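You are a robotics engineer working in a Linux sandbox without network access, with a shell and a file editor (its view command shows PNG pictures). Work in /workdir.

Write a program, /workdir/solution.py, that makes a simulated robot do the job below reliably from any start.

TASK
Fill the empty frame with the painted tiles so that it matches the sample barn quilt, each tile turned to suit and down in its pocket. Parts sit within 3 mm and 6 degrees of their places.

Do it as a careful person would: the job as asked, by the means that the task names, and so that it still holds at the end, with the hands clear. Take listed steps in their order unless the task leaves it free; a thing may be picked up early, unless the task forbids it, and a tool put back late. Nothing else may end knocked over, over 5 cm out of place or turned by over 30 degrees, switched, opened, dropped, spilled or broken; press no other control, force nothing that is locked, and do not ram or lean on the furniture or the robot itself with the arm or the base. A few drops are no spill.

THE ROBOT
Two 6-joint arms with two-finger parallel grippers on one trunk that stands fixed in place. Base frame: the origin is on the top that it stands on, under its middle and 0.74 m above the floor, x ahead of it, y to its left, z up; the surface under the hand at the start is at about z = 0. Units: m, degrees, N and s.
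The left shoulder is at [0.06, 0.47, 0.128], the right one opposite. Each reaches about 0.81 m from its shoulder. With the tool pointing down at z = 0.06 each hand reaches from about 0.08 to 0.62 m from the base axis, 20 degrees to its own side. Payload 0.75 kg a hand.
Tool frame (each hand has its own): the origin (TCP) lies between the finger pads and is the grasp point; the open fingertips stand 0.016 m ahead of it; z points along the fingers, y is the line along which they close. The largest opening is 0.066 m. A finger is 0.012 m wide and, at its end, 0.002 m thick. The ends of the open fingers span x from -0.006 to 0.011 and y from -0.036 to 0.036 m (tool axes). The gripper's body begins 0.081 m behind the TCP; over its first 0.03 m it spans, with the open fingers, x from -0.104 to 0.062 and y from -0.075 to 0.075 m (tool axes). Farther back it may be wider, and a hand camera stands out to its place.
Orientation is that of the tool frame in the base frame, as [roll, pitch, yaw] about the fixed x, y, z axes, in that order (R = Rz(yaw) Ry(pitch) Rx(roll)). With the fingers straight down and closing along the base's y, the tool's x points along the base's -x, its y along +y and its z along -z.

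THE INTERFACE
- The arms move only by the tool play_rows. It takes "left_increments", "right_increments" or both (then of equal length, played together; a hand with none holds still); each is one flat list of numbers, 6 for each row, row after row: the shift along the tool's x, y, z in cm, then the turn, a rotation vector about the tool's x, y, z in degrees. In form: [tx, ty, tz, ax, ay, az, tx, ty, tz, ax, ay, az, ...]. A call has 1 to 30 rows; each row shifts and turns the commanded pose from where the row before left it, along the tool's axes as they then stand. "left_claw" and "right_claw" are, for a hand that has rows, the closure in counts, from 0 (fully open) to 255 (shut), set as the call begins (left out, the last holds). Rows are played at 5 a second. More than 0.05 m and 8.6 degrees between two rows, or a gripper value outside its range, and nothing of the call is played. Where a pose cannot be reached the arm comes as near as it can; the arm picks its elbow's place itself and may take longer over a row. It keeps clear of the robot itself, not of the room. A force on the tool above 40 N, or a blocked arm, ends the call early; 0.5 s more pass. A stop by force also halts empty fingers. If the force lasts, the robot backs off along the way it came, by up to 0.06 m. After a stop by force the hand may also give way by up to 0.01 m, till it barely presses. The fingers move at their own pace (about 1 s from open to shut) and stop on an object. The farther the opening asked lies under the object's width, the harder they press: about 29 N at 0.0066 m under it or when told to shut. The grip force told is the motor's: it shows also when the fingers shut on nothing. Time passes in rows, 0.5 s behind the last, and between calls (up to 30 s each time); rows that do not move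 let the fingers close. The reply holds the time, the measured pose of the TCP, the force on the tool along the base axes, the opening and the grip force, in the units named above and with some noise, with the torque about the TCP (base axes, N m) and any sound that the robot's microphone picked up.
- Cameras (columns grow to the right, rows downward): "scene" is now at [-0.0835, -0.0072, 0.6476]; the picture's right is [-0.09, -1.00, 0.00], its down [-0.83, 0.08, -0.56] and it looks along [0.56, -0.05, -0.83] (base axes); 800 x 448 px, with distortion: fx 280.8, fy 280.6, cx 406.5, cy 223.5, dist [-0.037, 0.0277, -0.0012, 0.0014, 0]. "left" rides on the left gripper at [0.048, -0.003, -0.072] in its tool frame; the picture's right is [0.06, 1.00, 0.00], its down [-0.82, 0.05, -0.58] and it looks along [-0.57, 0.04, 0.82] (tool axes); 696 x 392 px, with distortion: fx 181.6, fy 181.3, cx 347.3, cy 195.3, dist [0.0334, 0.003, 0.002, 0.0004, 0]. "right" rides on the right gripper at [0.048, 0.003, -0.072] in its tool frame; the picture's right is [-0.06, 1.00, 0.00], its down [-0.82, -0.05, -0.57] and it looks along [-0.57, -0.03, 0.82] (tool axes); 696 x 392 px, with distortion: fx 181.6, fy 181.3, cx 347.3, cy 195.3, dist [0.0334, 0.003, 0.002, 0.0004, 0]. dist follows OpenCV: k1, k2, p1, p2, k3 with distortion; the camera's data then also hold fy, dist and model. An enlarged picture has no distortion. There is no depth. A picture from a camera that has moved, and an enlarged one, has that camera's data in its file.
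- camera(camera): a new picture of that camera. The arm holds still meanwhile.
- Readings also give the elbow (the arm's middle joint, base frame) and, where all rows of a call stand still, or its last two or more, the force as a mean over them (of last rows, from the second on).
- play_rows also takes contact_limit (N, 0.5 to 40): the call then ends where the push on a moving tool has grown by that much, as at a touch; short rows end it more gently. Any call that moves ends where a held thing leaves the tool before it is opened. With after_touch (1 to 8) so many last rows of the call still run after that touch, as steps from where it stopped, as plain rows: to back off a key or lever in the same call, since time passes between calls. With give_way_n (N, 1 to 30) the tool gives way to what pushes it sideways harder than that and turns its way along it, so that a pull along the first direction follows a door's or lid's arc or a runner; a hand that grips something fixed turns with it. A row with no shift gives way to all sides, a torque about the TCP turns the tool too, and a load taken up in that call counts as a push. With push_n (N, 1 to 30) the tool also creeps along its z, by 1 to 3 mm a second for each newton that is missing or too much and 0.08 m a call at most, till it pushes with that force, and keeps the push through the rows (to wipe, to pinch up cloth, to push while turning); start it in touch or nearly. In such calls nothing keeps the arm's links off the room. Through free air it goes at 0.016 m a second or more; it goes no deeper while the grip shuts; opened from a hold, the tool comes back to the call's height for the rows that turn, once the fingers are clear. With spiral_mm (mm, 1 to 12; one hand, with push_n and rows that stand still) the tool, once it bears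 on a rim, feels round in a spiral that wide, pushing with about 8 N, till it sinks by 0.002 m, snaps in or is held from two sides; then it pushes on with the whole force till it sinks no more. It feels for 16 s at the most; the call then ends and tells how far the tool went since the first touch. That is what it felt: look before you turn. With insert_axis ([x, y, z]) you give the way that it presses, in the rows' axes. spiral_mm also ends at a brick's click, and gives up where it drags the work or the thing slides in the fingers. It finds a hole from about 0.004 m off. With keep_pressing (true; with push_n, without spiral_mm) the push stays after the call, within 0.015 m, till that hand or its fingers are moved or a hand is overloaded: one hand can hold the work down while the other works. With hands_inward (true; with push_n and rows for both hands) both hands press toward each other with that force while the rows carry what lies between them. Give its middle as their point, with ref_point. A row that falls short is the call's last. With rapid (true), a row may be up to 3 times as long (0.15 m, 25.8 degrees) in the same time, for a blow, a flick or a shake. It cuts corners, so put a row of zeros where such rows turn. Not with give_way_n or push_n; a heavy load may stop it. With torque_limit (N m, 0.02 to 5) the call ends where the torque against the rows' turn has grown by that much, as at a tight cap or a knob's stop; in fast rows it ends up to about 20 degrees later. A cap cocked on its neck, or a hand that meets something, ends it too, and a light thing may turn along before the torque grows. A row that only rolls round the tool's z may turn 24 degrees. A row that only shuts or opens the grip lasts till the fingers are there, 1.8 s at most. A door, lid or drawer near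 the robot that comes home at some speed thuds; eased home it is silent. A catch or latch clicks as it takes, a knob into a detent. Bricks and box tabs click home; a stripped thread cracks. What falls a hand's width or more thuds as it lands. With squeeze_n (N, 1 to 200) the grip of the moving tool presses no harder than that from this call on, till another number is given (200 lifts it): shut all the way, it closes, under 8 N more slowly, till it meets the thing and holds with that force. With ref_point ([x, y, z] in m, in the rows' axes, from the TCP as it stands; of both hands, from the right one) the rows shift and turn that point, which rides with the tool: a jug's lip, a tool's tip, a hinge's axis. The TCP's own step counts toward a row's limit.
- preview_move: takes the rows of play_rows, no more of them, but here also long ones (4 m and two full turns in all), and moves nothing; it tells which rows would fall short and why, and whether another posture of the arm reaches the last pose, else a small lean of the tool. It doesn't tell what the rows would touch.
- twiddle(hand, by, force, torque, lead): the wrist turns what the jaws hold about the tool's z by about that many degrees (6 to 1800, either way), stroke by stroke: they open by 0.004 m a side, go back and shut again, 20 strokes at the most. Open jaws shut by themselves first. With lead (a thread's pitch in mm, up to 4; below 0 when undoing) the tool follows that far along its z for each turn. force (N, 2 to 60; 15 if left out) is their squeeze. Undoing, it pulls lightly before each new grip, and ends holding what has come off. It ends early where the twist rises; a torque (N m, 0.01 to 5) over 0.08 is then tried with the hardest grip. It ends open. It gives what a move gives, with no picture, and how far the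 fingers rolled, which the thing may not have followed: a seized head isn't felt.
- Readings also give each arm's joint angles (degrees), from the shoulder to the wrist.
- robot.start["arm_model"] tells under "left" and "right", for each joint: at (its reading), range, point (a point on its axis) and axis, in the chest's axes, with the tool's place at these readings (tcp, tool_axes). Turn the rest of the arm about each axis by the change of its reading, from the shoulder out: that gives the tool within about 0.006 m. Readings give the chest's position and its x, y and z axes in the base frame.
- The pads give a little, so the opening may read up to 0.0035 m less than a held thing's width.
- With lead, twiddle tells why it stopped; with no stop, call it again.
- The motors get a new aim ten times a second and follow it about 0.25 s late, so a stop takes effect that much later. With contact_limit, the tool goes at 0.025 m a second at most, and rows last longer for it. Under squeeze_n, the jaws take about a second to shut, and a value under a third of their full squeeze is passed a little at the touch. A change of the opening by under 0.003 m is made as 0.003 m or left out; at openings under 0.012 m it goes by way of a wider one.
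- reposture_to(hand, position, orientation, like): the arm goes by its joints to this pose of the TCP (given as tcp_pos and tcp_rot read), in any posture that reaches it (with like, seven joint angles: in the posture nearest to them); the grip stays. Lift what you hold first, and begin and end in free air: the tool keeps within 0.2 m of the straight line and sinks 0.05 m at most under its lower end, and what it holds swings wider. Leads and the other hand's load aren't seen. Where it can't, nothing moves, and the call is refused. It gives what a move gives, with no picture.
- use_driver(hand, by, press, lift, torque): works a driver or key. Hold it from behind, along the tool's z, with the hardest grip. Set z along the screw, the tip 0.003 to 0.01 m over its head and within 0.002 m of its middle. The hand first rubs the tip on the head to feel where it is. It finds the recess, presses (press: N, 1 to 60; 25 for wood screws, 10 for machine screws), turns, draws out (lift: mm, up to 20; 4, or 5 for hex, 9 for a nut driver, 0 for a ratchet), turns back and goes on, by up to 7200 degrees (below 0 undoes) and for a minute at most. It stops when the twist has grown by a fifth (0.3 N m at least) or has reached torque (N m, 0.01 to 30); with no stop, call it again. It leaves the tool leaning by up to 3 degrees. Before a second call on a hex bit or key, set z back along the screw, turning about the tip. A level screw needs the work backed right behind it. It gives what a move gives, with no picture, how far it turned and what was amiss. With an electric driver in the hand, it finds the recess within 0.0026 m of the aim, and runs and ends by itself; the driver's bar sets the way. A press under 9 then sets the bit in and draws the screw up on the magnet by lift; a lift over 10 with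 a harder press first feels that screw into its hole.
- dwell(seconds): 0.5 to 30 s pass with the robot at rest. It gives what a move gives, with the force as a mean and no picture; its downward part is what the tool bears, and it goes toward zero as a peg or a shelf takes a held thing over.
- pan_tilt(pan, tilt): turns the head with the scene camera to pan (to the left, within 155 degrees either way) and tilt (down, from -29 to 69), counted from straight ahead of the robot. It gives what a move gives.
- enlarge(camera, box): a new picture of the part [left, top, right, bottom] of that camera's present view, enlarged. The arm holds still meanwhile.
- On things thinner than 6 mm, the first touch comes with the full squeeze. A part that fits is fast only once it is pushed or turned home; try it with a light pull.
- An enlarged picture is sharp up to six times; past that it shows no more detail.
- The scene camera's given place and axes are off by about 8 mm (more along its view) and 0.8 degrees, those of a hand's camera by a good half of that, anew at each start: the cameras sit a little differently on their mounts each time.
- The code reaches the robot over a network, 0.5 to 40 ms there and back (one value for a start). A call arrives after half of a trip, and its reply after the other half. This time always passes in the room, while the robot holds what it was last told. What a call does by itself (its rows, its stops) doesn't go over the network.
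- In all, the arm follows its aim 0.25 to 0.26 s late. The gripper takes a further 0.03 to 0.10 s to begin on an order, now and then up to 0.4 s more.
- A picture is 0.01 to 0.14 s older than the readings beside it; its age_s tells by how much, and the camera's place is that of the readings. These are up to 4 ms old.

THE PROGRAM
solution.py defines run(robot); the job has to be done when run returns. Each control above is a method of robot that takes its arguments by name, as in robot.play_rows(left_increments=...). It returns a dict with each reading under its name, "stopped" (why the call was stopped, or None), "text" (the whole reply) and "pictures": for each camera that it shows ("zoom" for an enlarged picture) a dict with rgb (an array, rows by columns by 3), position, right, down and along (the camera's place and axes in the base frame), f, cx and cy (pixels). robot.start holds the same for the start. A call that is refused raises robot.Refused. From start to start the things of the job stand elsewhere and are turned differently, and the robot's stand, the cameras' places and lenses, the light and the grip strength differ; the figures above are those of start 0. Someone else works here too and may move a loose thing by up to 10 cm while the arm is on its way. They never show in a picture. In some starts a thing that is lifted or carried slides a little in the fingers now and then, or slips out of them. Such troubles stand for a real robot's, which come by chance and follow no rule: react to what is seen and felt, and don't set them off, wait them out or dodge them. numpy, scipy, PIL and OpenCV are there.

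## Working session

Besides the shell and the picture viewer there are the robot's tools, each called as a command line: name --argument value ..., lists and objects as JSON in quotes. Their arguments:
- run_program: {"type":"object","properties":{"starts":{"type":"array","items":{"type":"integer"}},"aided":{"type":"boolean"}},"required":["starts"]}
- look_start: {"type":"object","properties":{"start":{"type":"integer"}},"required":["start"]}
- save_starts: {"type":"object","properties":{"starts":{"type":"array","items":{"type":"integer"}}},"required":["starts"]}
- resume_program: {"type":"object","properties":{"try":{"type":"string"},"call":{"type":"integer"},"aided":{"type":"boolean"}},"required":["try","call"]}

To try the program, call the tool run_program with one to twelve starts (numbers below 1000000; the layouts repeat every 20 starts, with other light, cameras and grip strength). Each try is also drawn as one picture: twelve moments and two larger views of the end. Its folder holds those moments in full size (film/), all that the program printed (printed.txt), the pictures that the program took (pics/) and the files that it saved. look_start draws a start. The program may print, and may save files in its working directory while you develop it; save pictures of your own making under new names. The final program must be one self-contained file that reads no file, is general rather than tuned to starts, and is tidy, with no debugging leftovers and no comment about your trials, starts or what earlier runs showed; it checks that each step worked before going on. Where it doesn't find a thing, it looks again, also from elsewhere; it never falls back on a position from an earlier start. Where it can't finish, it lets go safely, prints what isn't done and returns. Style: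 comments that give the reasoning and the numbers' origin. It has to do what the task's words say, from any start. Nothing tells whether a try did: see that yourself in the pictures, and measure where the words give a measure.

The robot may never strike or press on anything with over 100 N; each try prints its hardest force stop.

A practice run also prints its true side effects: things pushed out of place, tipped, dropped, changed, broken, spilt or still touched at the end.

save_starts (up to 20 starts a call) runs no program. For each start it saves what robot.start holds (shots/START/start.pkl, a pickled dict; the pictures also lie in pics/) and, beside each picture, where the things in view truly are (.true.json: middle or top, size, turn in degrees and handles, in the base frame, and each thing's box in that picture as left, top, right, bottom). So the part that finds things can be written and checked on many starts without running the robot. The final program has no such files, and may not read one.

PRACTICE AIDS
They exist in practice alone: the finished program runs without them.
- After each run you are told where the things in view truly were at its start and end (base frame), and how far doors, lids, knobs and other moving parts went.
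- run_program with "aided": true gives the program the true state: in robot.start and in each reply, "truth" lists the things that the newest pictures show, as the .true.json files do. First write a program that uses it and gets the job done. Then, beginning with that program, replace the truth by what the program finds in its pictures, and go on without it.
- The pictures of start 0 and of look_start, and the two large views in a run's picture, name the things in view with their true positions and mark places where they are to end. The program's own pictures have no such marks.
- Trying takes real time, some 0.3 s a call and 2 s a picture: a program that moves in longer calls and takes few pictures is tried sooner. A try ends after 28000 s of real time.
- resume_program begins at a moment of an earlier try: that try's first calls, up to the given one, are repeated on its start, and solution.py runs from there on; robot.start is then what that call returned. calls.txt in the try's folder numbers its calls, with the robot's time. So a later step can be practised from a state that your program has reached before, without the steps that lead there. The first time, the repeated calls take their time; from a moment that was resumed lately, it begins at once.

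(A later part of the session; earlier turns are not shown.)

```bash
cd /workdir && cat src/c_arm.py
```

```text
# ---------------------------------------------------------------------- arms

class Trouble(Exception):
    """A step did not work out; the scene has to be looked at anew."""


JOINTS = [0, 1, 3, 4, 5, 6]             # the third of the seven readings is fixed
TIPS = pose((0, 0, 0.016))              # the fingertips, seen from the TCP
DOWN = pose(turn=np.diag([-1., 1, -1]))
WRIST_BACK = 0.216                      # from the fingertips to the wrist's centre
LONGEST_REACH = 0.599                   # upper arm and forearm add up to 0.606
FULL_OPENING = 66.1 * MM
TRAVEL_Z = 0.075                        # a held tile then clears the others by 3 cm
HAND_VIEW = [150, 20, 545, 242]         # the part of the picture ahead of the fingers
TIP_VIEW = [240, 95, 460, 219]

# What the readings do not tell, with its usual size: the place of the arm's
# foot, the zeros of four joints, the seat of the hand and the sag of three links.
ERROR_SIZES = np.r_[spread(12, (0.5, 0.5, 3)), np.full(4, 3 * DEG),
                    spread(2.5, (0.6, 0.6, 3)), np.full(3, 3 * DEG)]

# A joint follows its aim only once that leads by enough to beat the friction.
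# Middle and half width of this dead band as found on these arms, in degrees;
# both are learnt anew from the moves.
BAND_MIDDLE = np.array([0, -0.3, 0, 0, 0, 0]) * DEG
BAND_HALF = np.array([0.12, 0.75, 0.52, 0.15, 0.25, 0.25]) * DEG


def read_pose(reply, side):
    turn = Rotation.from_euler("xyz", reply[side + "_tcp_rot"], degrees=True)
    return pose(reply[side + "_tcp_pos"], turn.as_matrix())


class Arm:
    """One arm, moved by the true pose of its fingertips."""

    def __init__(self, robot, side):
        self.robot, self.side = robot, side
        self.outwards = 1 if side == "left" else -1
        start = robot.start
        model = start["arm_model"][side]
        self.home = np.radians(model["at"])[JOINTS]
        self.limits = np.radians(model["range"])[JOINTS]
        self.points = np.array(model["point"])[JOINTS] + start["chest position"]
        self.axes = unit(np.array(model["axis"])[JOINTS])
        self.home_tcp = read_pose(start, side)
        self.stated_mount = inverse(self.home_tcp) @ camera_pose(start["pictures"][side])
        self.mount = inverse(TIPS) @ self.stated_mount
        self.errors = np.zeros(len(ERROR_SIZES))
        self.doubt = np.diag(ERROR_SIZES ** 2)
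        self.band = np.column_stack([BAND_MIDDLE, BAND_HALF])
        self.band_doubt = [np.diag([half, half]) ** 2 / 4 for half in BAND_HALF]
        self.joints = self.aim = self.home
        self.gap = start[side + "_finger_gap"]
        self.holding = False

    # Kinematics

    def tcp(self, joints):
        """The TCP as the robot reads it, and its Jacobian."""
        chain, axes, points = np.eye(4), [], []
        for axis, point, angle in zip(self.axes, self.points, joints - self.home):
            axes.append(chain[:3, :3] @ axis)
            points.append(apply(chain, point))
            link = pose(turn=axis * angle)
            link[:3, 3] = point - link[:3, :3] @ point
            chain = chain @ link
        chain = chain @ self.home_tcp
        return chain, np.vstack([np.cross(axes, chain[:3, 3] - points).T, np.transpose(axes)])

    def read_tips(self, joints):
        return self.tcp(joints)[0]

    def tips(self, joints=None, errors=None):
        """Where the fingertips truly are at these joint readings."""
        joints = self.joints if joints is None else joints
        errors = self.errors if errors is None else errors
        levers = self.tcp(joints)[1][2]     # gravity's lever about each joint
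        bend = np.r_[0, errors[6:10], 0] + levers * np.r_[0, errors[[16, 17, 18, 18]], 0]
        foot = stepped(pose(self.points[1]), errors[:6]) @ pose(-self.points[1])
        return stepped(foot @ self.tcp(joints + bend)[0] @ TIPS, errors[10:16])

    def solve(self, target, joints, forward):
        """Newton's method for forward(joints) = target, from the given joints."""
        for _ in range(40):
            now = forward(joints)
            miss = np.r_[target[:3, 3] - now[:3, 3], rotation_vector(target @ inverse(now))]
            if np.abs(miss).max() < 1e-5:
                return joints
            slope = self.tcp(joints)[1]
            step = np.linalg.solve(slope.T @ slope + 1e-6 * np.eye(6), slope.T @ miss)
            joints = joints + step * min(1, 0.3 / np.abs(step).max())
            joints[2] = max(joints[2], 4 * DEG)     # the elbow stays up
        raise Trouble(f"the {self.side} arm cannot reach")

    def joints_for(self, tips, near=None):
        joints = self.solve(tips, self.joints if near is None else near, self.tips).copy()
        joints[5] = wrapped(joints[5])
        if np.any(joints < self.limits[:, 0] + 2 * DEG) or np.any(joints > self.limits[:, 1] - 2 * DEG):
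            raise Trouble(f"the {self.side} arm would meet a joint's limit")
        return joints

    def shoulder(self):
        return self.points[1] + self.errors[:3]

    def strain(self, tips):
        """0 for an easy pose, growing towards a stretched arm, infinite out of reach."""
        arm = apply(tips, -UP * WRIST_BACK) - self.shoulder()
        roll = wrapped(np.arctan2(arm[1], arm[0]) - yaw_of(tips @ DOWN))
        if np.linalg.norm(arm) > LONGEST_REACH or abs(roll) > 160 * DEG:
            return np.inf
        return ramp(np.linalg.norm(arm), LONGEST_REACH - 0.025, LONGEST_REACH) ** 2

    # Motion

    def line(self, start, end, step):
        """Joint angles along a straight line of the TCP. The wrist's roll is
        spread evenly over it, so that it never passes its stop."""
        first, last = self.read_tips(start), self.read_tips(end)
        swing = np.cross(first[:3, 2], last[:3, 2])
        swing *= np.arccos(min(1, first[:3, 2] @ last[:3, 2])) / (np.linalg.norm(swing) + 1e-12)
        shift = last[:3, 3] - first[:3, 3]
        turn = np.linalg.norm(swing) + abs(end[5] - start[5]) + 1.5 * abs(end[0] - start[0])
        count = int(np.ceil(max(np.linalg.norm(shift) / step, turn / (7 * DEG), 1)))
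        path = [start]
        for part in np.arange(1, count) / count:
            between = pose(first[:3, 3] + part * shift, pose(turn=part * swing)[:3, :3] @ first[:3, :3])
            joints = self.solve(between, path[-1], self.read_tips).copy()
            joints[5] = start[5] + part * (end[5] - start[5])
            path.append(joints)
        return path[1:] + [end]

    def move(self, *legs, opening=None, touching=False, rest_at=None):
        """Takes the fingertips along legs of (pose, step per row).

        Each joint's aim is led by its dead band in the way that it has to
        turn, and a row of its own takes up the band where a leg begins.
        rest_at ends the move with slack aims around that pose.
        """
        middle, half = self.band.T
        aims, joints = [], self.joints
        lead = np.clip(self.aim - joints, middle - half, middle + half)
        run = np.zeros(6)       # how far each joint has gone in its latest direction
        for target, step in legs:
            for count, following in enumerate(self.line(joints, self.joints_for(target, joints), step)):
                change = following - joints
                wanted = np.where(np.abs(change) > 0.01 * DEG, middle + np.sign(change) * half, lead)
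                if count == 0 and np.any(np.abs(wanted - lead) > half):
                    aims.append(joints + wanted)
                run = np.where(run * change > 0, run, 0) + change
                joints, lead = following, wanted
                aims.append(joints + lead)
        if rest_at is not None:
            aims += [aims[-1]] * 2 + [self.joints_for(rest_at, joints) + middle]
        began = self.joints
        self.play(aims + [aims[-1]], opening)
        self.learn_band(np.zeros(6) if touching else run, np.abs(self.joints - began).max())

    def learn_band(self, run, travelled):
        """A joint that has just turned freely stands at its dead band's edge (Kalman filter)."""
        for joint in range(6):
            size = BAND_HALF[joint]
            doubt = self.band_doubt[joint] + np.diag([0.3, 0.1]) ** 2 * size ** 2 * min(1, 0.05 + 3 * travelled)
            if abs(run[joint]) > 0.2 * DEG:
                row = np.array([1, np.sign(run[joint])])
                gain = doubt @ row / (row @ doubt @ row + (0.12 * size + 0.02 * DEG) ** 2)
                surprise = self.aim[joint] - self.joints[joint] - row @ self.band[joint]
                self.band[joint] += gain * np.clip(surprise, -size, size)
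                self.band[joint, 1] = np.clip(self.band[joint, 1], 0.3 * size, 3 * size)
                doubt = doubt - np.outer(gain, row @ doubt)
            self.band_doubt[joint] = doubt

    def play(self, aims, opening=None):
        """Plays joint aims as rows of the TCP."""
        rows, last = [], self.read_tips(self.aim)
        for aim in aims:
            following = self.read_tips(aim)
            step = difference(last, following)
            parts = int(max(np.linalg.norm(step[:3]) / 0.049, np.linalg.norm(step[3:]) / (8.5 * DEG))) + 1
            for left in range(parts, 0, -1):
                step = difference(last, following) / left
                rows.append(np.r_[step[:3] * 100, step[3:] / DEG])
                last = stepped(last, step)
        for first in range(0, len(rows), 30):
            order = {self.side + "_increments": np.ravel(rows[first:first + 30]).tolist()}
            if opening is not None:
                order[self.side + "_claw"] = int(round(255 * (1 - opening / FULL_OPENING)))
            reply = self.robot.play_rows(**order)
            self.gap = reply[self.side + "_finger_gap"]
            self.joints = self.solve(read_pose(reply, self.side),
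                                     np.radians(reply[self.side + "_joint angles"])[JOINTS], self.read_tips)
            if reply["stopped"] or "out of reach" in reply["text"]:
                self.aim = self.joints      # the robot takes its aim back to where it stands
                raise Trouble(f"the {self.side} arm stopped: {reply['stopped'] or 'out of reach'}")
        self.aim = aims[-1]

    def set_opening(self, opening):
        """Works the fingers alone, and waits till they have come to rest."""
        for _ in range(3):
            before = self.gap
            self.play([self.aim] * 4, opening)
            if abs(self.gap - opening) < MM or abs(self.gap - before) < 0.3 * MM or (
                    opening == 0 and HALF_TILE * 2 - 4 * MM < self.gap < HALF_TILE * 2):
                break

    def open_ground(self, tips):
        """The nearest place at travel height where the hand may swing round
        freely: clear of the easel ahead and the camera's pole behind."""
        place = np.array([np.clip(tips[0, 3], 0.22, 0.42), np.clip(tips[1, 3], -0.42, 0.42),
                          max(tips[2, 3], TRAVEL_Z)])
        return shifted(tips, place - tips[:3, 3])

    def travel(self, target, opening=None):
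        """Up, across the open ground, and to the target, the last part slowly."""
        here = self.tips()
        raised = [shifted(p, UP * max(0, TRAVEL_Z - p[2, 3])) for p in (here, target)]
        route = [raised[0]]
        if np.linalg.norm(difference(here, target)[3:]) > 15 * DEG or abs(here[1, 3] - target[1, 3]) > 0.1:
            route += [p for p in map(self.open_ground, raised) if self.strain(p) < np.inf]
        route.append(raised[1])
        speed = 0.02 if self.holding else 0.03
        legs, last = [], here
        for waypoint in route:
            if np.abs(difference(last, waypoint)).max() > 2 * MM:
                legs.append((waypoint, speed if legs else 0.015))
                last = waypoint
        self.move(*legs, (target, 5 * MM), opening=opening)

    def park(self):
        """Beside the board, out of the head camera's sight lines and the other arm's way."""
        place = pose((0.27, 0.42 * self.outwards, 0.24)) @ DOWN
        if np.linalg.norm(self.tips()[:3, 3] - place[:3, 3]) > 0.03:
            self.travel(place)

    # The hand's camera

    def look(self, box=HAND_VIEW):
        """A view from the hand, with the fingers masked."""
        picture = self.robot.enlarge(camera=self.side, box=box)["pictures"]["zoom"]
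        self.joints = self.solve(camera_pose(picture) @ inverse(self.stated_mount), self.joints, self.read_tips)
        tips = self.tips()
        view = View(picture, tips @ self.mount)
        for side in (-1, 1):
            wedge = finger_points(self.gap, side, *np.meshgrid((-1, 1), (0, 1), (0, 0.07))).reshape(-1, 3)
            knuckle = (0.02, side * (self.gap / 2 + 0.05), -0.055)
            view.hide(apply(tips, np.vstack([wedge, knuckle])))
        return view

    def find_fingers(self):
        """Learns how the camera sits relative to the fingertips."""
        picture = self.robot.enlarge(camera=self.side, box=TIP_VIEW)["pictures"]["zoom"]
        fit = fit_fingers(View(picture, self.mount), self.gap)
        if fit.share > 0.65:
            self.mount = inverse(fit.pose) @ self.mount
        return fit.share > 0.65

    def learn_errors(self, fit, frame):
        """Corrects the model so that the frame, as just seen, lies at frame
        (iterated Kalman filter)."""
        in_hand = inverse(self.tips()) @ fit.pose
        noise = np.linalg.inv(fit.information + np.diag(spread(100, 30) ** -2.0))
        noise += np.diag(spread(0.4, 0.15) ** 2)    # what the model cannot follow

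        def miss(errors):
            return difference(frame, self.tips(errors=errors) @ in_hand)

        errors = self.errors
        for _ in range(2):
            now = miss(errors)
            slope = np.column_stack([(miss(errors + step) - now) / 1e-5
                                     for step in np.eye(len(errors)) * 1e-5])
            gain = self.doubt @ slope.T @ np.linalg.inv(slope @ self.doubt @ slope.T + noise)
            errors = self.errors - gain @ (now + slope @ (self.errors - errors))
        self.errors = errors
        self.doubt = self.doubt - gain @ slope @ self.doubt + np.diag((0.005 * ERROR_SIZES) ** 2)
```

```bash
cd /workdir && cat src/d_job.py src/z_dev.py
```

```text
# ------------------------------------------------------------------- the job

GRIP_DEPTH = 6 * MM     # deeper, the wedge of a finger would not fit between two tiles
RELEASE_OPENING = 43 * MM
ENTRY_TILT = 3 * DEG    # puts one corner 2 mm under the next two
ENTRY_GAP = 1.7 * MM    # between that corner and its walls: three times the arm's scatter
LEANS = np.array([0, 10, -10, 20, -20, 30, -30]) * DEG
HAND = Block(np.eye(4), (-0.104, -0.075, -0.2), (0.075, 0.075, -0.085))     # from the fingertips
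HAND_CORNERS = np.array(list(itertools.product(*zip(HAND.low, HAND.high))))
HANDOVER_COST = 3


class Tile:
    def __init__(self, kind, placed):
        self.kind, self.pose = kind, placed
        self.failures = []      # grips that did not work


def grip_pose(side, lean):
    """The fingertips in the tile's frame: on one of its four sides, leaning
    about the line along which they close."""
    return pose(-UP * GRIP_DEPTH, UP * side * np.pi / 2) @ DOWN @ pose(turn=(0, lean, 0))


class Job:
    def __init__(self, robot):
        self.robot = robot
        self.arms = [Arm(robot, "left"), Arm(robot, "right")]
        self.head = self.frame = self.pattern = self.sample = None
        self.loose = []
        self.seated = {}

    # The head camera

    def head_view(self, low, high):
        """An enlarged view of a box of the room."""
        corners = np.array(list(itertools.product(*zip(low, high))))
        pixels = self.overview.project(corners)
        size = self.overview.free.shape[::-1]
        box = np.r_[np.maximum(pixels.min(0), 0), np.minimum(pixels.max(0), size)]
        picture = self.robot.enlarge(camera="scene", box=box.astype(int).tolist())["pictures"]["zoom"]
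        return View(picture, self.head @ camera_pose(picture))

    def turn_head(self, pan, tilt):
        self.robot.pan_tilt(pan=pan, tilt=tilt)
        picture = self.robot.camera(camera="scene")["pictures"]["scene"]
        self.overview = View(picture, camera_pose(picture))

    def find_frame_and_sample(self):
        for arm in self.arms:
            arm.park()
        for pan, tilt in ((0, 54), (-8, 48), (8, 60)):
            self.turn_head(pan, tilt)
            self.head = np.eye(4)
            view = self.head_view((0.14, -0.22, 0), (0.48, 0.22, 0.03))
            guess = spot_frame(view, pose((0.31, 0, FLOOR_Z)), (0.09, 0.14), np.arange(-24, 25, 3) * DEG)
            fit = fit_edges(view, guess, frame_edges, (5, 3, 2, 1, 1), guess, spread(20, 3))
            if fit.share < 0.5:
                continue
            # The frame lies level on the board, which shows how the camera is off.
            self.frame = pose((*fit.pose[:2, 3], FLOOR_Z), UP * yaw_of(fit.pose))
            self.head = self.frame @ inverse(fit.pose)
            sample = read_sample(self.head_view((0.52, -0.26, 0), (0.72, 0.26, 0.25)))
            if sample:
                self.pattern, self.sample = sample
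                return
        raise Trouble("the frame or the sample was not found")

    def seat(self, pocket):
        """The pose of the tile that belongs in the pocket."""
        return self.frame @ pose(pocket_middle(pocket) + UP * TILE_HEIGHT, UP * self.pattern[pocket][1])

    def tiles(self):
        return self.loose + list(self.seated.values())

    def blocks(self, but=None, margin=0.0):
        return [tile_block(tile.pose, margin) for tile in self.tiles() if tile is not but]

    def survey(self):
        """Checks that the seated tiles are still there and finds all the others."""
        for arm in self.arms:
            arm.park()
        if self.seated:
            middle = self.frame[:3, 3]
            view = self.head_view(middle - (0.12, 0.12, 0), middle + (0.12, 0.12, 0.03))
            self.loose = []
            for pocket, tile in list(self.seated.items()):
                clear = view.behind(self.blocks(tile) + frame_blocks(self.frame))
                fit = fit_tile(clear, tile.pose, tile.kind, spread((3, 3, 1), 3))
                off = difference(tile.pose, fit.pose)
                if fit.share < 0.45 or np.linalg.norm(off[:2]) > 2.5 * MM or np.abs(off[3:]).max() > 5 * DEG:
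                    del self.seated[pocket]
        if len(self.seated) == len(POCKETS):
            return
        found = []
        for side in (1, -1):
            view = self.head_view((0.07, -0.04 * side, 0), (0.62, 0.58 * side, 0.03))
            view = view.behind(self.blocks() + frame_blocks(self.frame))
            for kind in KEY_COLOURS:
                for guess in spot_tiles(view, kind, (0.34, 0.28 * side, BOARD_Z + TILE_HEIGHT), (0.27, 0.3)):
                    if not self.taken(guess, self.seated.values()):
                        fit = fit_tile(view, guess, kind, spread((10, 10, 8), 15), leans=True)
                        found.append((fit.share, Tile(kind, fit.pose)))
        self.loose = []
        for share, tile in sorted(found, key=lambda entry: -entry[0]):
            if share > 0.5 and not self.taken(tile.pose, self.tiles()):
                self.loose.append(tile)

    @staticmethod
    def taken(placed, tiles):
        return any(np.linalg.norm(tile.pose[:2, 3] - placed[:2, 3]) < 0.012 for tile in tiles)

    # Calibration

    def calibrate(self, arm):
        """Finds the fingertips in the hand's picture, then looks at the frame from all round."""
        for y in (0.3, 0.36, 0.24):
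            arm.travel(pose((0.3, y * arm.outwards, 0.16)) @ DOWN, FULL_OPENING)
            if arm.find_fingers():
                break
        else:
            raise Trouble(f"the {arm.side} fingertips were not found")
        good = 0
        # Shift from the frame's middle towards this arm's side, height, yaw and lean.
        for x, y, z, yaw, lean in ((-0.02, 0.06, 0.15, 0, 0), (0, 0.08, 0.1, -90, -15), (0.05, 0.05, 0.08, -160, 0),
                                   (-0.05, 0.03, 0.07, 60, 12), (-0.04, 0.07, 0.06, -30, 0),
                                   (-0.04, 0.05, 0.13, -45, 0), (0, 0.06, 0.12, -120, 0)):
            place = np.r_[self.frame[0, 3] + x, self.frame[1, 3] + y * arm.outwards, z]
            target = pose(place, UP * yaw * DEG * arm.outwards) @ DOWN @ pose(turn=(0, lean * DEG, 0))
            while arm.strain(target) > 0.5:
                target = shifted(target, 0.01 * unit((arm.shoulder() - place) * (1, 1, 0)))
            arm.travel(target)
            view = arm.look()
            near = 0.05 if good == 0 else 0.018
            guess = spot_frame(view, self.frame, (near, near), yaw_of(self.frame) + np.arange(-8, 9, 2) * DEG,
                               np.arange(-2, 3) * near / 4)
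            fit = fit_edges(view, guess, frame_edges, (7, 5, 3, 2, 1, 1), guess, spread(15, 4))
            if fit.share > 0.55 and fit.count > 60:
                arm.learn_errors(fit, self.frame)
                good += 1
            if good == 5:
                break
        if good < 3:
            raise Trouble(f"the {arm.side} hand's camera did not find the frame")
        arm.park()

    # Planning

    def hand_fits(self, arm, tips):
        """Whether the gripper's body clears the table, the easel and the arm's own foot."""
        body = Block(tips, HAND.low, HAND.high)
        easel = apply(self.sample, [(x, y, 0) for x in np.arange(-0.1, 0.12, 0.03) for y in np.arange(-0.1, 0.11, 0.04)])
        column = [(*arm.shoulder()[:2], z) for z in (0.05, 0.1, 0.15, 0.2)]
        return (apply(tips, HAND_CORNERS)[:, 2].min() > 0.042 and body.distance(easel).min() > 0.025
                and body.distance(column).min() > 0.07)

    def finger_room(self, tile, side):
        """The widest opening, up to 56 mm, at which the fingers pass the tile's neighbours."""
        foot = pose(self.sample[:3, 3] * (1, 1, 0), UP * yaw_of(self.sample))
        blocks = [tile_block(other.pose) for other in self.tiles() if other is not tile
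                  and np.linalg.norm(other.pose[:3, 3] - tile.pose[:3, 3]) < 0.08]
        blocks += frame_blocks(self.frame) + [Block(foot, (-0.06, -0.115, 0), (0.1, 0.115, 0.05))]
        for opening in np.arange(56, 43, -2) * MM:
            points = np.vstack([finger_points(opening, end, *np.meshgrid((-1, 1), (0, 1), (0, GRIP_DEPTH, 0.02)))
                                .reshape(-1, 3) for end in (-1, 1)])
            points = apply(tile.pose @ grip_pose(side, 0), points)
            if min(block.distance(points).min() for block in blocks) > 1.5 * MM:
                break
        return opening

    def pick_costs(self, arm, tile):
        """{(side, lean): cost} of the grips with which the arm can take the tile."""
        costs = {}
        if np.linalg.norm(tile.pose[:3, 3] - arm.shoulder()) > 0.75:
            return costs
        for side in range(4):
            tightness = (56 * MM - self.finger_room(tile, side)) / (6 * MM)
            for lean in LEANS:
                tips = tile.pose @ grip_pose(side, lean)
                cost = max(arm.strain(tips), arm.strain(shifted(tips, UP * (TRAVEL_Z - tips[2, 3]))))
                if cost < np.inf and tilt_of(tips) < 40 * DEG and self.hand_fits(arm, tips):
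                    costs[side, lean] = (cost + tightness ** 2 + (lean / (20 * DEG)) ** 2
                                         + 2 * tile.failures.count((arm.side, side)))
        return costs

    def place_costs(self, arm, pocket):
        """{(side, lean): cost} of the grips with which the arm can fill the pocket."""
        costs = {}
        for side, lean in itertools.product(range(4), LEANS[:3]):
            tips = self.entry(pocket, self.frame, ENTRY_GAP, 0) @ grip_pose(side, lean)
            cost = max(arm.strain(tips), arm.strain(shifted(tips, UP * (TRAVEL_Z - tips[2, 3]))))
            if cost < np.inf:
                beside = sum(self.taken(shifted(self.seat(pocket), end * PITCH * tips[:3, 1]), self.seated.values())
                             for end in (-1, 1))
                costs[side, lean] = cost + 0.5 * beside + 2 * abs(lean) / (20 * DEG)
        return costs

    def best_way(self, picks, places):
        """(cost, arm, grip, direct): straight into the pocket, or else to be handed over."""
        ways = [(np.inf, None, None, False)]
        for arm in self.arms:
            for grip, cost in picks[arm].items():
                ways.append((cost + places[arm].get(grip, np.inf), arm, grip, True))
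                ways.append((cost + HANDOVER_COST + 2, arm, grip, False))
        return min(ways, key=lambda way: way[0])

    def plan(self):
        """The next pocket, its tile, and the costs of placing it.

        Pockets are filled row by row, so that one finger always has a free
        side. Tiles are shared out so that few have to change hands.
        """
        empty = [pocket for pocket in POCKETS if pocket not in self.seated]
        for pocket in empty:
            kind = self.pattern[pocket][0]
            tiles = [tile for tile in self.loose if tile.kind == kind]
            pockets = [p for p in empty if self.pattern[p][0] == kind]
            picks = [{arm: self.pick_costs(arm, tile) for arm in self.arms} for tile in tiles]
            places = [{arm: self.place_costs(arm, p) for arm in self.arms} for p in pockets]
            costs = np.array([[min(self.best_way(a, b)[0], 100) for b in places] for a in picks])
            for t, p in zip(*linear_sum_assignment(costs.reshape(len(tiles), len(pockets)))):
                if pockets[p] == pocket and costs[t, p] < 100:
                    return pocket, tiles[t], places[p]
        raise Trouble("no tile in reach for the empty pockets")

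    # Handling

    def refind(self, arm, tile, search):
        """Measures a loose tile with the hand's camera."""
        view = arm.look().behind(self.blocks(tile) + frame_blocks(self.frame))
        guesses = [tile.pose]
        if search:
            for guess in spot_tiles(view, tile.kind, tile.pose[:3, 3], (0.025, 0.025)):
                turn = UP * wrapped(yaw_of(guess) - yaw_of(tile.pose))
                guesses.insert(0, pose(guess[:3, 3], pose(turn=turn)[:3, :3] @ tile.pose[:3, :3]))
        best = Fit(tile.pose, 0.0, 0, None)
        for guess in guesses:
            fit = fit_tile(view, guess, tile.kind, spread(10, 12), leans=search)
            best = max(best, fit, key=lambda f: f.share)
            if best.share > 0.75:
                break
        if best.share < 0.55:
            raise Trouble(f"the {tile.kind} tile is not where it was")
        tile.pose = best.pose

    def pick(self, arm, tile, grip):
        """Takes the tile; returns its pose as seen from the fingertips."""
        side, lean = grip
        hold = grip_pose(side, lean)
        tile.failures.append((arm.side, side))
        above = tile.pose @ hold
        arm.travel(shifted(above, UP * (TRAVEL_Z - above[2, 3])), self.finger_room(tile, side))
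        self.refind(arm, tile, search=True)
        back = pose(UP * (GRIP_DEPTH + 10 * MM))
        arm.move((tile.pose @ back @ hold, 6 * MM))
        self.refind(arm, tile, search=False)
        arm.move((tile.pose @ hold, 3 * MM))
        if np.abs(difference(tile.pose @ hold, arm.tips())[:3]).max() > 1.2 * MM:
            arm.move((tile.pose @ hold, 1 * MM), touching=True)
        held = inverse(arm.tips()) @ tile.pose
        arm.set_opening(0)
        arm.holding = True
        if not 36 * MM < arm.gap < 41.5 * MM:
            raise Trouble("the fingers did not close on the tile's sides")
        self.loose.remove(tile)
        tile.failures.pop()
        # Closing centres the tile and squares it with the pads.
        slip = difference(inverse(hold), held)
        return inverse(hold) @ pose(slip[:3] * np.abs(hold[:3, 0] + hold[:3, 2]).round())

    def measure_held(self, arm, view, tile, held):
        """The held tile's pose from the fingertips, which may have changed by a slip."""
        tips = arm.tips()
        across = np.abs(held[1, :3]).round()
        sigma = np.r_[5 * MM - 4.3 * MM * across, 1.5 * DEG + 8 * DEG * across]
        fit = fit_tile(view, tips @ held, tile.kind, sigma)
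        if fit.share < 0.7:
            fit = max(fit, fit_tile(view, tips @ held, tile.kind, 2 * sigma, leans=True), key=lambda f: f.share)
        if fit.share < 0.5:
            raise Trouble("the tile does not sit in the fingers")
        return inverse(tips) @ fit.pose

    def measure_frame(self, arm, view, others):
        """The frame as the arm's model places it near this pose."""
        clear = view.behind(self.blocks(margin=1.5 * MM) + [tile_block(other, 1.5 * MM) for other in others])
        return fit_edges(clear, self.frame, frame_edges, (3, 2, 1, 0.7), self.frame, spread(1.0, 0.35))

    def entry(self, pocket, frame, gap, height):
        """The tile tipped towards one corner, which stands gap off its two walls
        and height over the floor. That corner points to a rim if there is one,
        else away from the neighbours that are already in."""
        low = np.array([1 if pocket[0] == 0 else -1, 1 if pocket[1] == 0 else -1, 0])
        corner = pocket_middle(pocket) + low * (HALF_POCKET - gap) + UP * height
        return (frame @ pose(corner, ENTRY_TILT * np.cross(UP, low))
                @ pose(UP * TILE_HEIGHT - low * HALF_TILE, UP * self.pattern[pocket][1]))

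    def insert(self, arm, tile, held, pocket):
        """Lowers one corner into the pocket, slides it to the walls, and goes down."""
        frame = self.frame

        def tips_at(gap, height):
            return self.entry(pocket, frame, gap, height) @ inverse(held)

        over = TILE_HEIGHT + 7 * MM
        arm.travel(tips_at(ENTRY_GAP, over + 4 * MM))
        for attempt in range(4):
            view = arm.look()
            held = self.measure_held(arm, view, tile, held)
            fit = self.measure_frame(arm, view, [arm.tips() @ held])
            in_hand = inverse(arm.tips()) @ fit.pose
            if fit.count > 25:
                arm.learn_errors(fit, self.frame)
            frame = arm.tips() @ in_hand
            ready = tips_at(ENTRY_GAP, RIM_HEIGHT + 2 * MM)
            arm.move((tips_at(ENTRY_GAP, over - 3 * MM), 3 * MM), (ready, 2 * MM))
            for _ in range(3):
                miss = (arm.tips() @ held)[:3, 3] - (ready @ held)[:3, 3]
                if np.abs(miss[:2]).max() < 0.7 * MM:
                    break
                arm.move((shifted(ready, UP * (miss[2] - 1 * MM)), 1 * MM))
            arm.move((tips_at(ENTRY_GAP, 2.5 * MM), 1.5 * MM), (tips_at(-0.4 * MM, 2 * MM), 0.7 * MM),
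                     (tips_at(0.3 * MM, 1 * MM), 1 * MM), (tips_at(0.3 * MM, -3 * MM), 1.5 * MM),
                     touching=True, rest_at=tips_at(0.3 * MM, 0))
            view = arm.look()
            held = self.measure_held(arm, view.behind(self.blocks() + frame_blocks(frame)), tile, held)
            corners = apply(inverse(frame), foot_corners(arm.tips() @ held))
            if corners[:, 2].mean() < 3.8 * MM:
                break
            arm.move((shifted(arm.tips(), UP * (over - corners[:, 2].min())), 3 * MM))
        else:
            raise Trouble("the tile does not go into its pocket")
        tile.pose = self.seat(pocket)
        self.let_go(arm, RELEASE_OPENING)
        self.check_seated(arm, tile, pocket)

    def let_go(self, arm, opening):
        arm.set_opening(opening)
        arm.holding = False
        here = arm.tips()
        arm.move((here @ pose(-UP * 8 * MM), 2 * MM), (shifted(here, UP * 0.025), 6 * MM))

    def check_seated(self, arm, tile, pocket):
        view = arm.look()
        frame = self.measure_frame(arm, view, [tile.pose]).pose
        seat = frame @ inverse(self.frame) @ self.seat(pocket)
        fit = fit_tile(view.behind(self.blocks(tile) + frame_blocks(frame)), seat, tile.kind, spread(5, 8), leans=True)
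        off = difference(seat, fit.pose)
        if fit.share < 0.55 or np.abs(off[:3]).max() > 1.8 * MM or np.abs(off[3:]).max() > 3.5 * DEG:
            raise Trouble("the tile does not lie flat in its pocket")
        self.seated[pocket] = tile

    def free_spot(self):
        """A place on the table before the board that both arms reach."""
        spots = [pose((self.frame[0, 3] - 0.172, y, TILE_HEIGHT)) for y in (0, 0.03, -0.03, 0.06, -0.06)]
        return max(spots, key=lambda spot: min([0.07] + [np.linalg.norm(spot[:2, 3] - tile.pose[:2, 3])
                                                         for tile in self.loose]))

    def set_down(self, arm, tile, held):
        """Lays the held tile where either arm can take it upright."""
        spot = self.free_spot()
        options = [spot @ pose(turn=UP * yaw) for yaw in np.arange(0, 360, 15) * DEG]
        spot = min(options, key=lambda option: arm.strain(shifted(option, UP * 0.06) @ inverse(held))
                   + 0.1 * abs(wrapped(yaw_of(option @ inverse(held) @ DOWN))))
        arm.travel(shifted(spot, UP * 0.012) @ inverse(held))
        held = self.measure_held(arm, arm.look(), tile, held)
        for depth in (6, 12, 18):
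            arm.move((shifted(spot, -UP * depth * MM) @ inverse(held), 2 * MM), touching=True)
            if (arm.tips() @ held)[2, 3] > spot[2, 3] - (depth - 2.5) * MM:
                break
        tile.pose = arm.tips() @ held
        arm.play([arm.joints + arm.band[:, 0]])
        self.let_go(arm, 52 * MM)
        self.loose.append(tile)

    def fill_next(self):
        pocket, tile, places = self.plan()
        _, arm, grip, direct = self.best_way({arm: self.pick_costs(arm, tile) for arm in self.arms}, places)
        for other in self.arms:
            if other is not arm:
                other.park()
        held = self.pick(arm, tile, grip)
        if direct:
            self.insert(arm, tile, held, pocket)
        else:
            self.set_down(arm, tile, held)

    def recover(self):
        for arm in self.arms:
            if arm.holding:
                self.let_go(arm, RELEASE_OPENING)
        self.survey()

    def do(self):
        self.find_frame_and_sample()
        for arm in self.arms:
            self.calibrate(arm)
        self.survey()
        troubles = 0
        while len(self.seated) < len(POCKETS) and troubles < 4:
            try:
                self.fill_next()
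                if len(self.seated) == len(POCKETS):
                    self.survey()
            except Trouble as trouble:
                print("Looking again:", trouble)
                troubles += 1
                self.recover()


def run(robot):
    job = Job(robot)
    try:
        job.do()
    except Trouble as trouble:
        print("Stopped:", trouble)
    missing = [pocket for pocket in POCKETS if pocket not in job.seated]
    print(f"Not done: pockets (row, column) {missing}." if missing else "The quilt is complete.")


# ---- development hooks (never part of the final program)
import pickle, time, traceback
_LOG = []; _OUT = []; _N = [0]
np.set_printoptions(precision=2, suppress=True, linewidth=220)
def _say(*a):
    _OUT.append('%d ' % _N[0] + ' '.join(str(x) for x in a))
class _Rec:
    def __init__(s, robot):
        s._r = robot; s.start = robot.start; s.Refused = robot.Refused
    def __getattr__(s, name):
        def call(**kw):
            r = getattr(s._r, name)(**kw); _N[0] += 1
            q = dict(r); q['pictures'] = {k: {a: b for a, b in p.items() if a != 'rgb'} for k, p in r['pictures'].items()}
            _LOG.append((name, kw, q))
            if r.get('stopped'): _say('STOPPED', r['stopped'])
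            return r
        return call
def _d(v): return np.r_[v[:3] / MM, v[3:] / DEG].round(1)
def _wd(a, b): return _d(np.r_[b[:3, 3] - a[:3, 3], rotation_vector(b @ inverse(a))])
def _hook(owner, name, after=None, before=None):
    f = owner[name] if isinstance(owner, dict) else getattr(owner, name)
    def g(*a, **k):
        if before: before(*a, **k)
        r = f(*a, **k)
        if after: after(r, *a, **k)
        return r
    owner.__setitem__(name, g) if isinstance(owner, dict) else setattr(owner, name, g)
def _moved(r, s, *legs, **k):
    t = k.get('rest_at'); t = legs[-1][0] if t is None else t
    _say('  move', s.side[0], (t[:3, 3] / MM).round(0), 'err', _wd(t, s.tips()), 'lag', ((s.aim - s.joints) / DEG).round(2), 'F', _LOG[-1][2].get(s.side + '_contact_force'), 'gap', round(s.gap / MM, 1), 'T' if k.get('touching') else '')
_hook(Arm, 'move', _moved)
_hook(Arm, 'set_opening', lambda r, s, o: _say('  claw', round(o / MM), round(s.gap / MM, 1), _LOG[-1][2][s.side + '_finger_force'], (s.tips()[:3, 3] / MM).round(1)))
_hook(Arm, 'find_fingers', lambda r, s: _say('fingers', r, s.mount[:3, 3] / MM))
_hook(Arm, 'learn_errors', before=lambda s, fit, frame: _say('  frame', s.side[0], round(fit.share, 2), fit.count, _d(difference(frame, fit.pose))))
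_hook(Job, 'calibrate', lambda r, s, a: _say('cal', _d(a.errors[:6]), a.errors[6:10] / DEG, _d(a.errors[10:16]), a.errors[16:] / DEG, 'band', (a.band.T / DEG).round(2).tolist()))
_hook(Job, 'survey', lambda r, s: _say('survey', len(s.seated), len(s.loose), [(t.kind[0], *(t.pose[:3, 3] / MM).round().astype(int).tolist(), round(tilt_of(t.pose) / DEG)) for t in s.loose]))
_hook(Job, 'pick', before=lambda s, a, t, g: _say('PICK', a.side, t.kind, (t.pose[:3, 3] / MM).round(), 'tilt', round(tilt_of(t.pose) / DEG), g[0], round(g[1] / DEG)))
_hook(Job, 'insert', before=lambda s, a, t, h, p: _say('INSERT', p, 'yaw', round(yaw_of(s.seat(p) @ inverse(h) @ DOWN) / DEG)))
_hook(Job, 'set_down', before=lambda s, a, t, h: _say('SETDOWN'))
_hook(Job, 'measure_held', lambda r, s, a, v, t, h: _say('  held', (r[:3, 3] / MM).round(1), 'change', _wd(h, r), 'feet', (apply(inverse(s.frame), foot_corners(a.tips() @ r))[:, 2] / MM).round(1)))
_hook(globals(), 'fit_tile', lambda r, v, g, *a, **k: v.camera[2, 3] < .4 and _say('    tile', round(r.share, 2), r.count, _wd(g, r.pose), 'z', round(r.pose[2, 3] / MM, 1)))
_print = print
def print(*a): _say('PRINT', *a); _print(_N[0], *a)
_run = run
def run(robot):
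    t0 = time.time(); c0 = time.process_time()
    try: _run(_Rec(robot))
    except Exception: _say(traceback.format_exc()); _print(traceback.format_exc()[-600:])
    finally:
        _print('calls', _N[0], 'real', round(time.time() - t0), 'cpu', round(time.process_time() - c0))
        if type(robot).__name__ != 'Replay':
            pickle.dump((robot.start, _LOG), open('log.pkl', 'wb')); open('trace.txt', 'w').write('\n'.join(_OUT) + '\n')
_FILLS = [0]; _LIMIT = 7
def _count(s):
    _FILLS[0] += 1
    if _FILLS[0] > _LIMIT: raise RuntimeError('practice limit')
_hook(Job, 'fill_next', before=_count)
```

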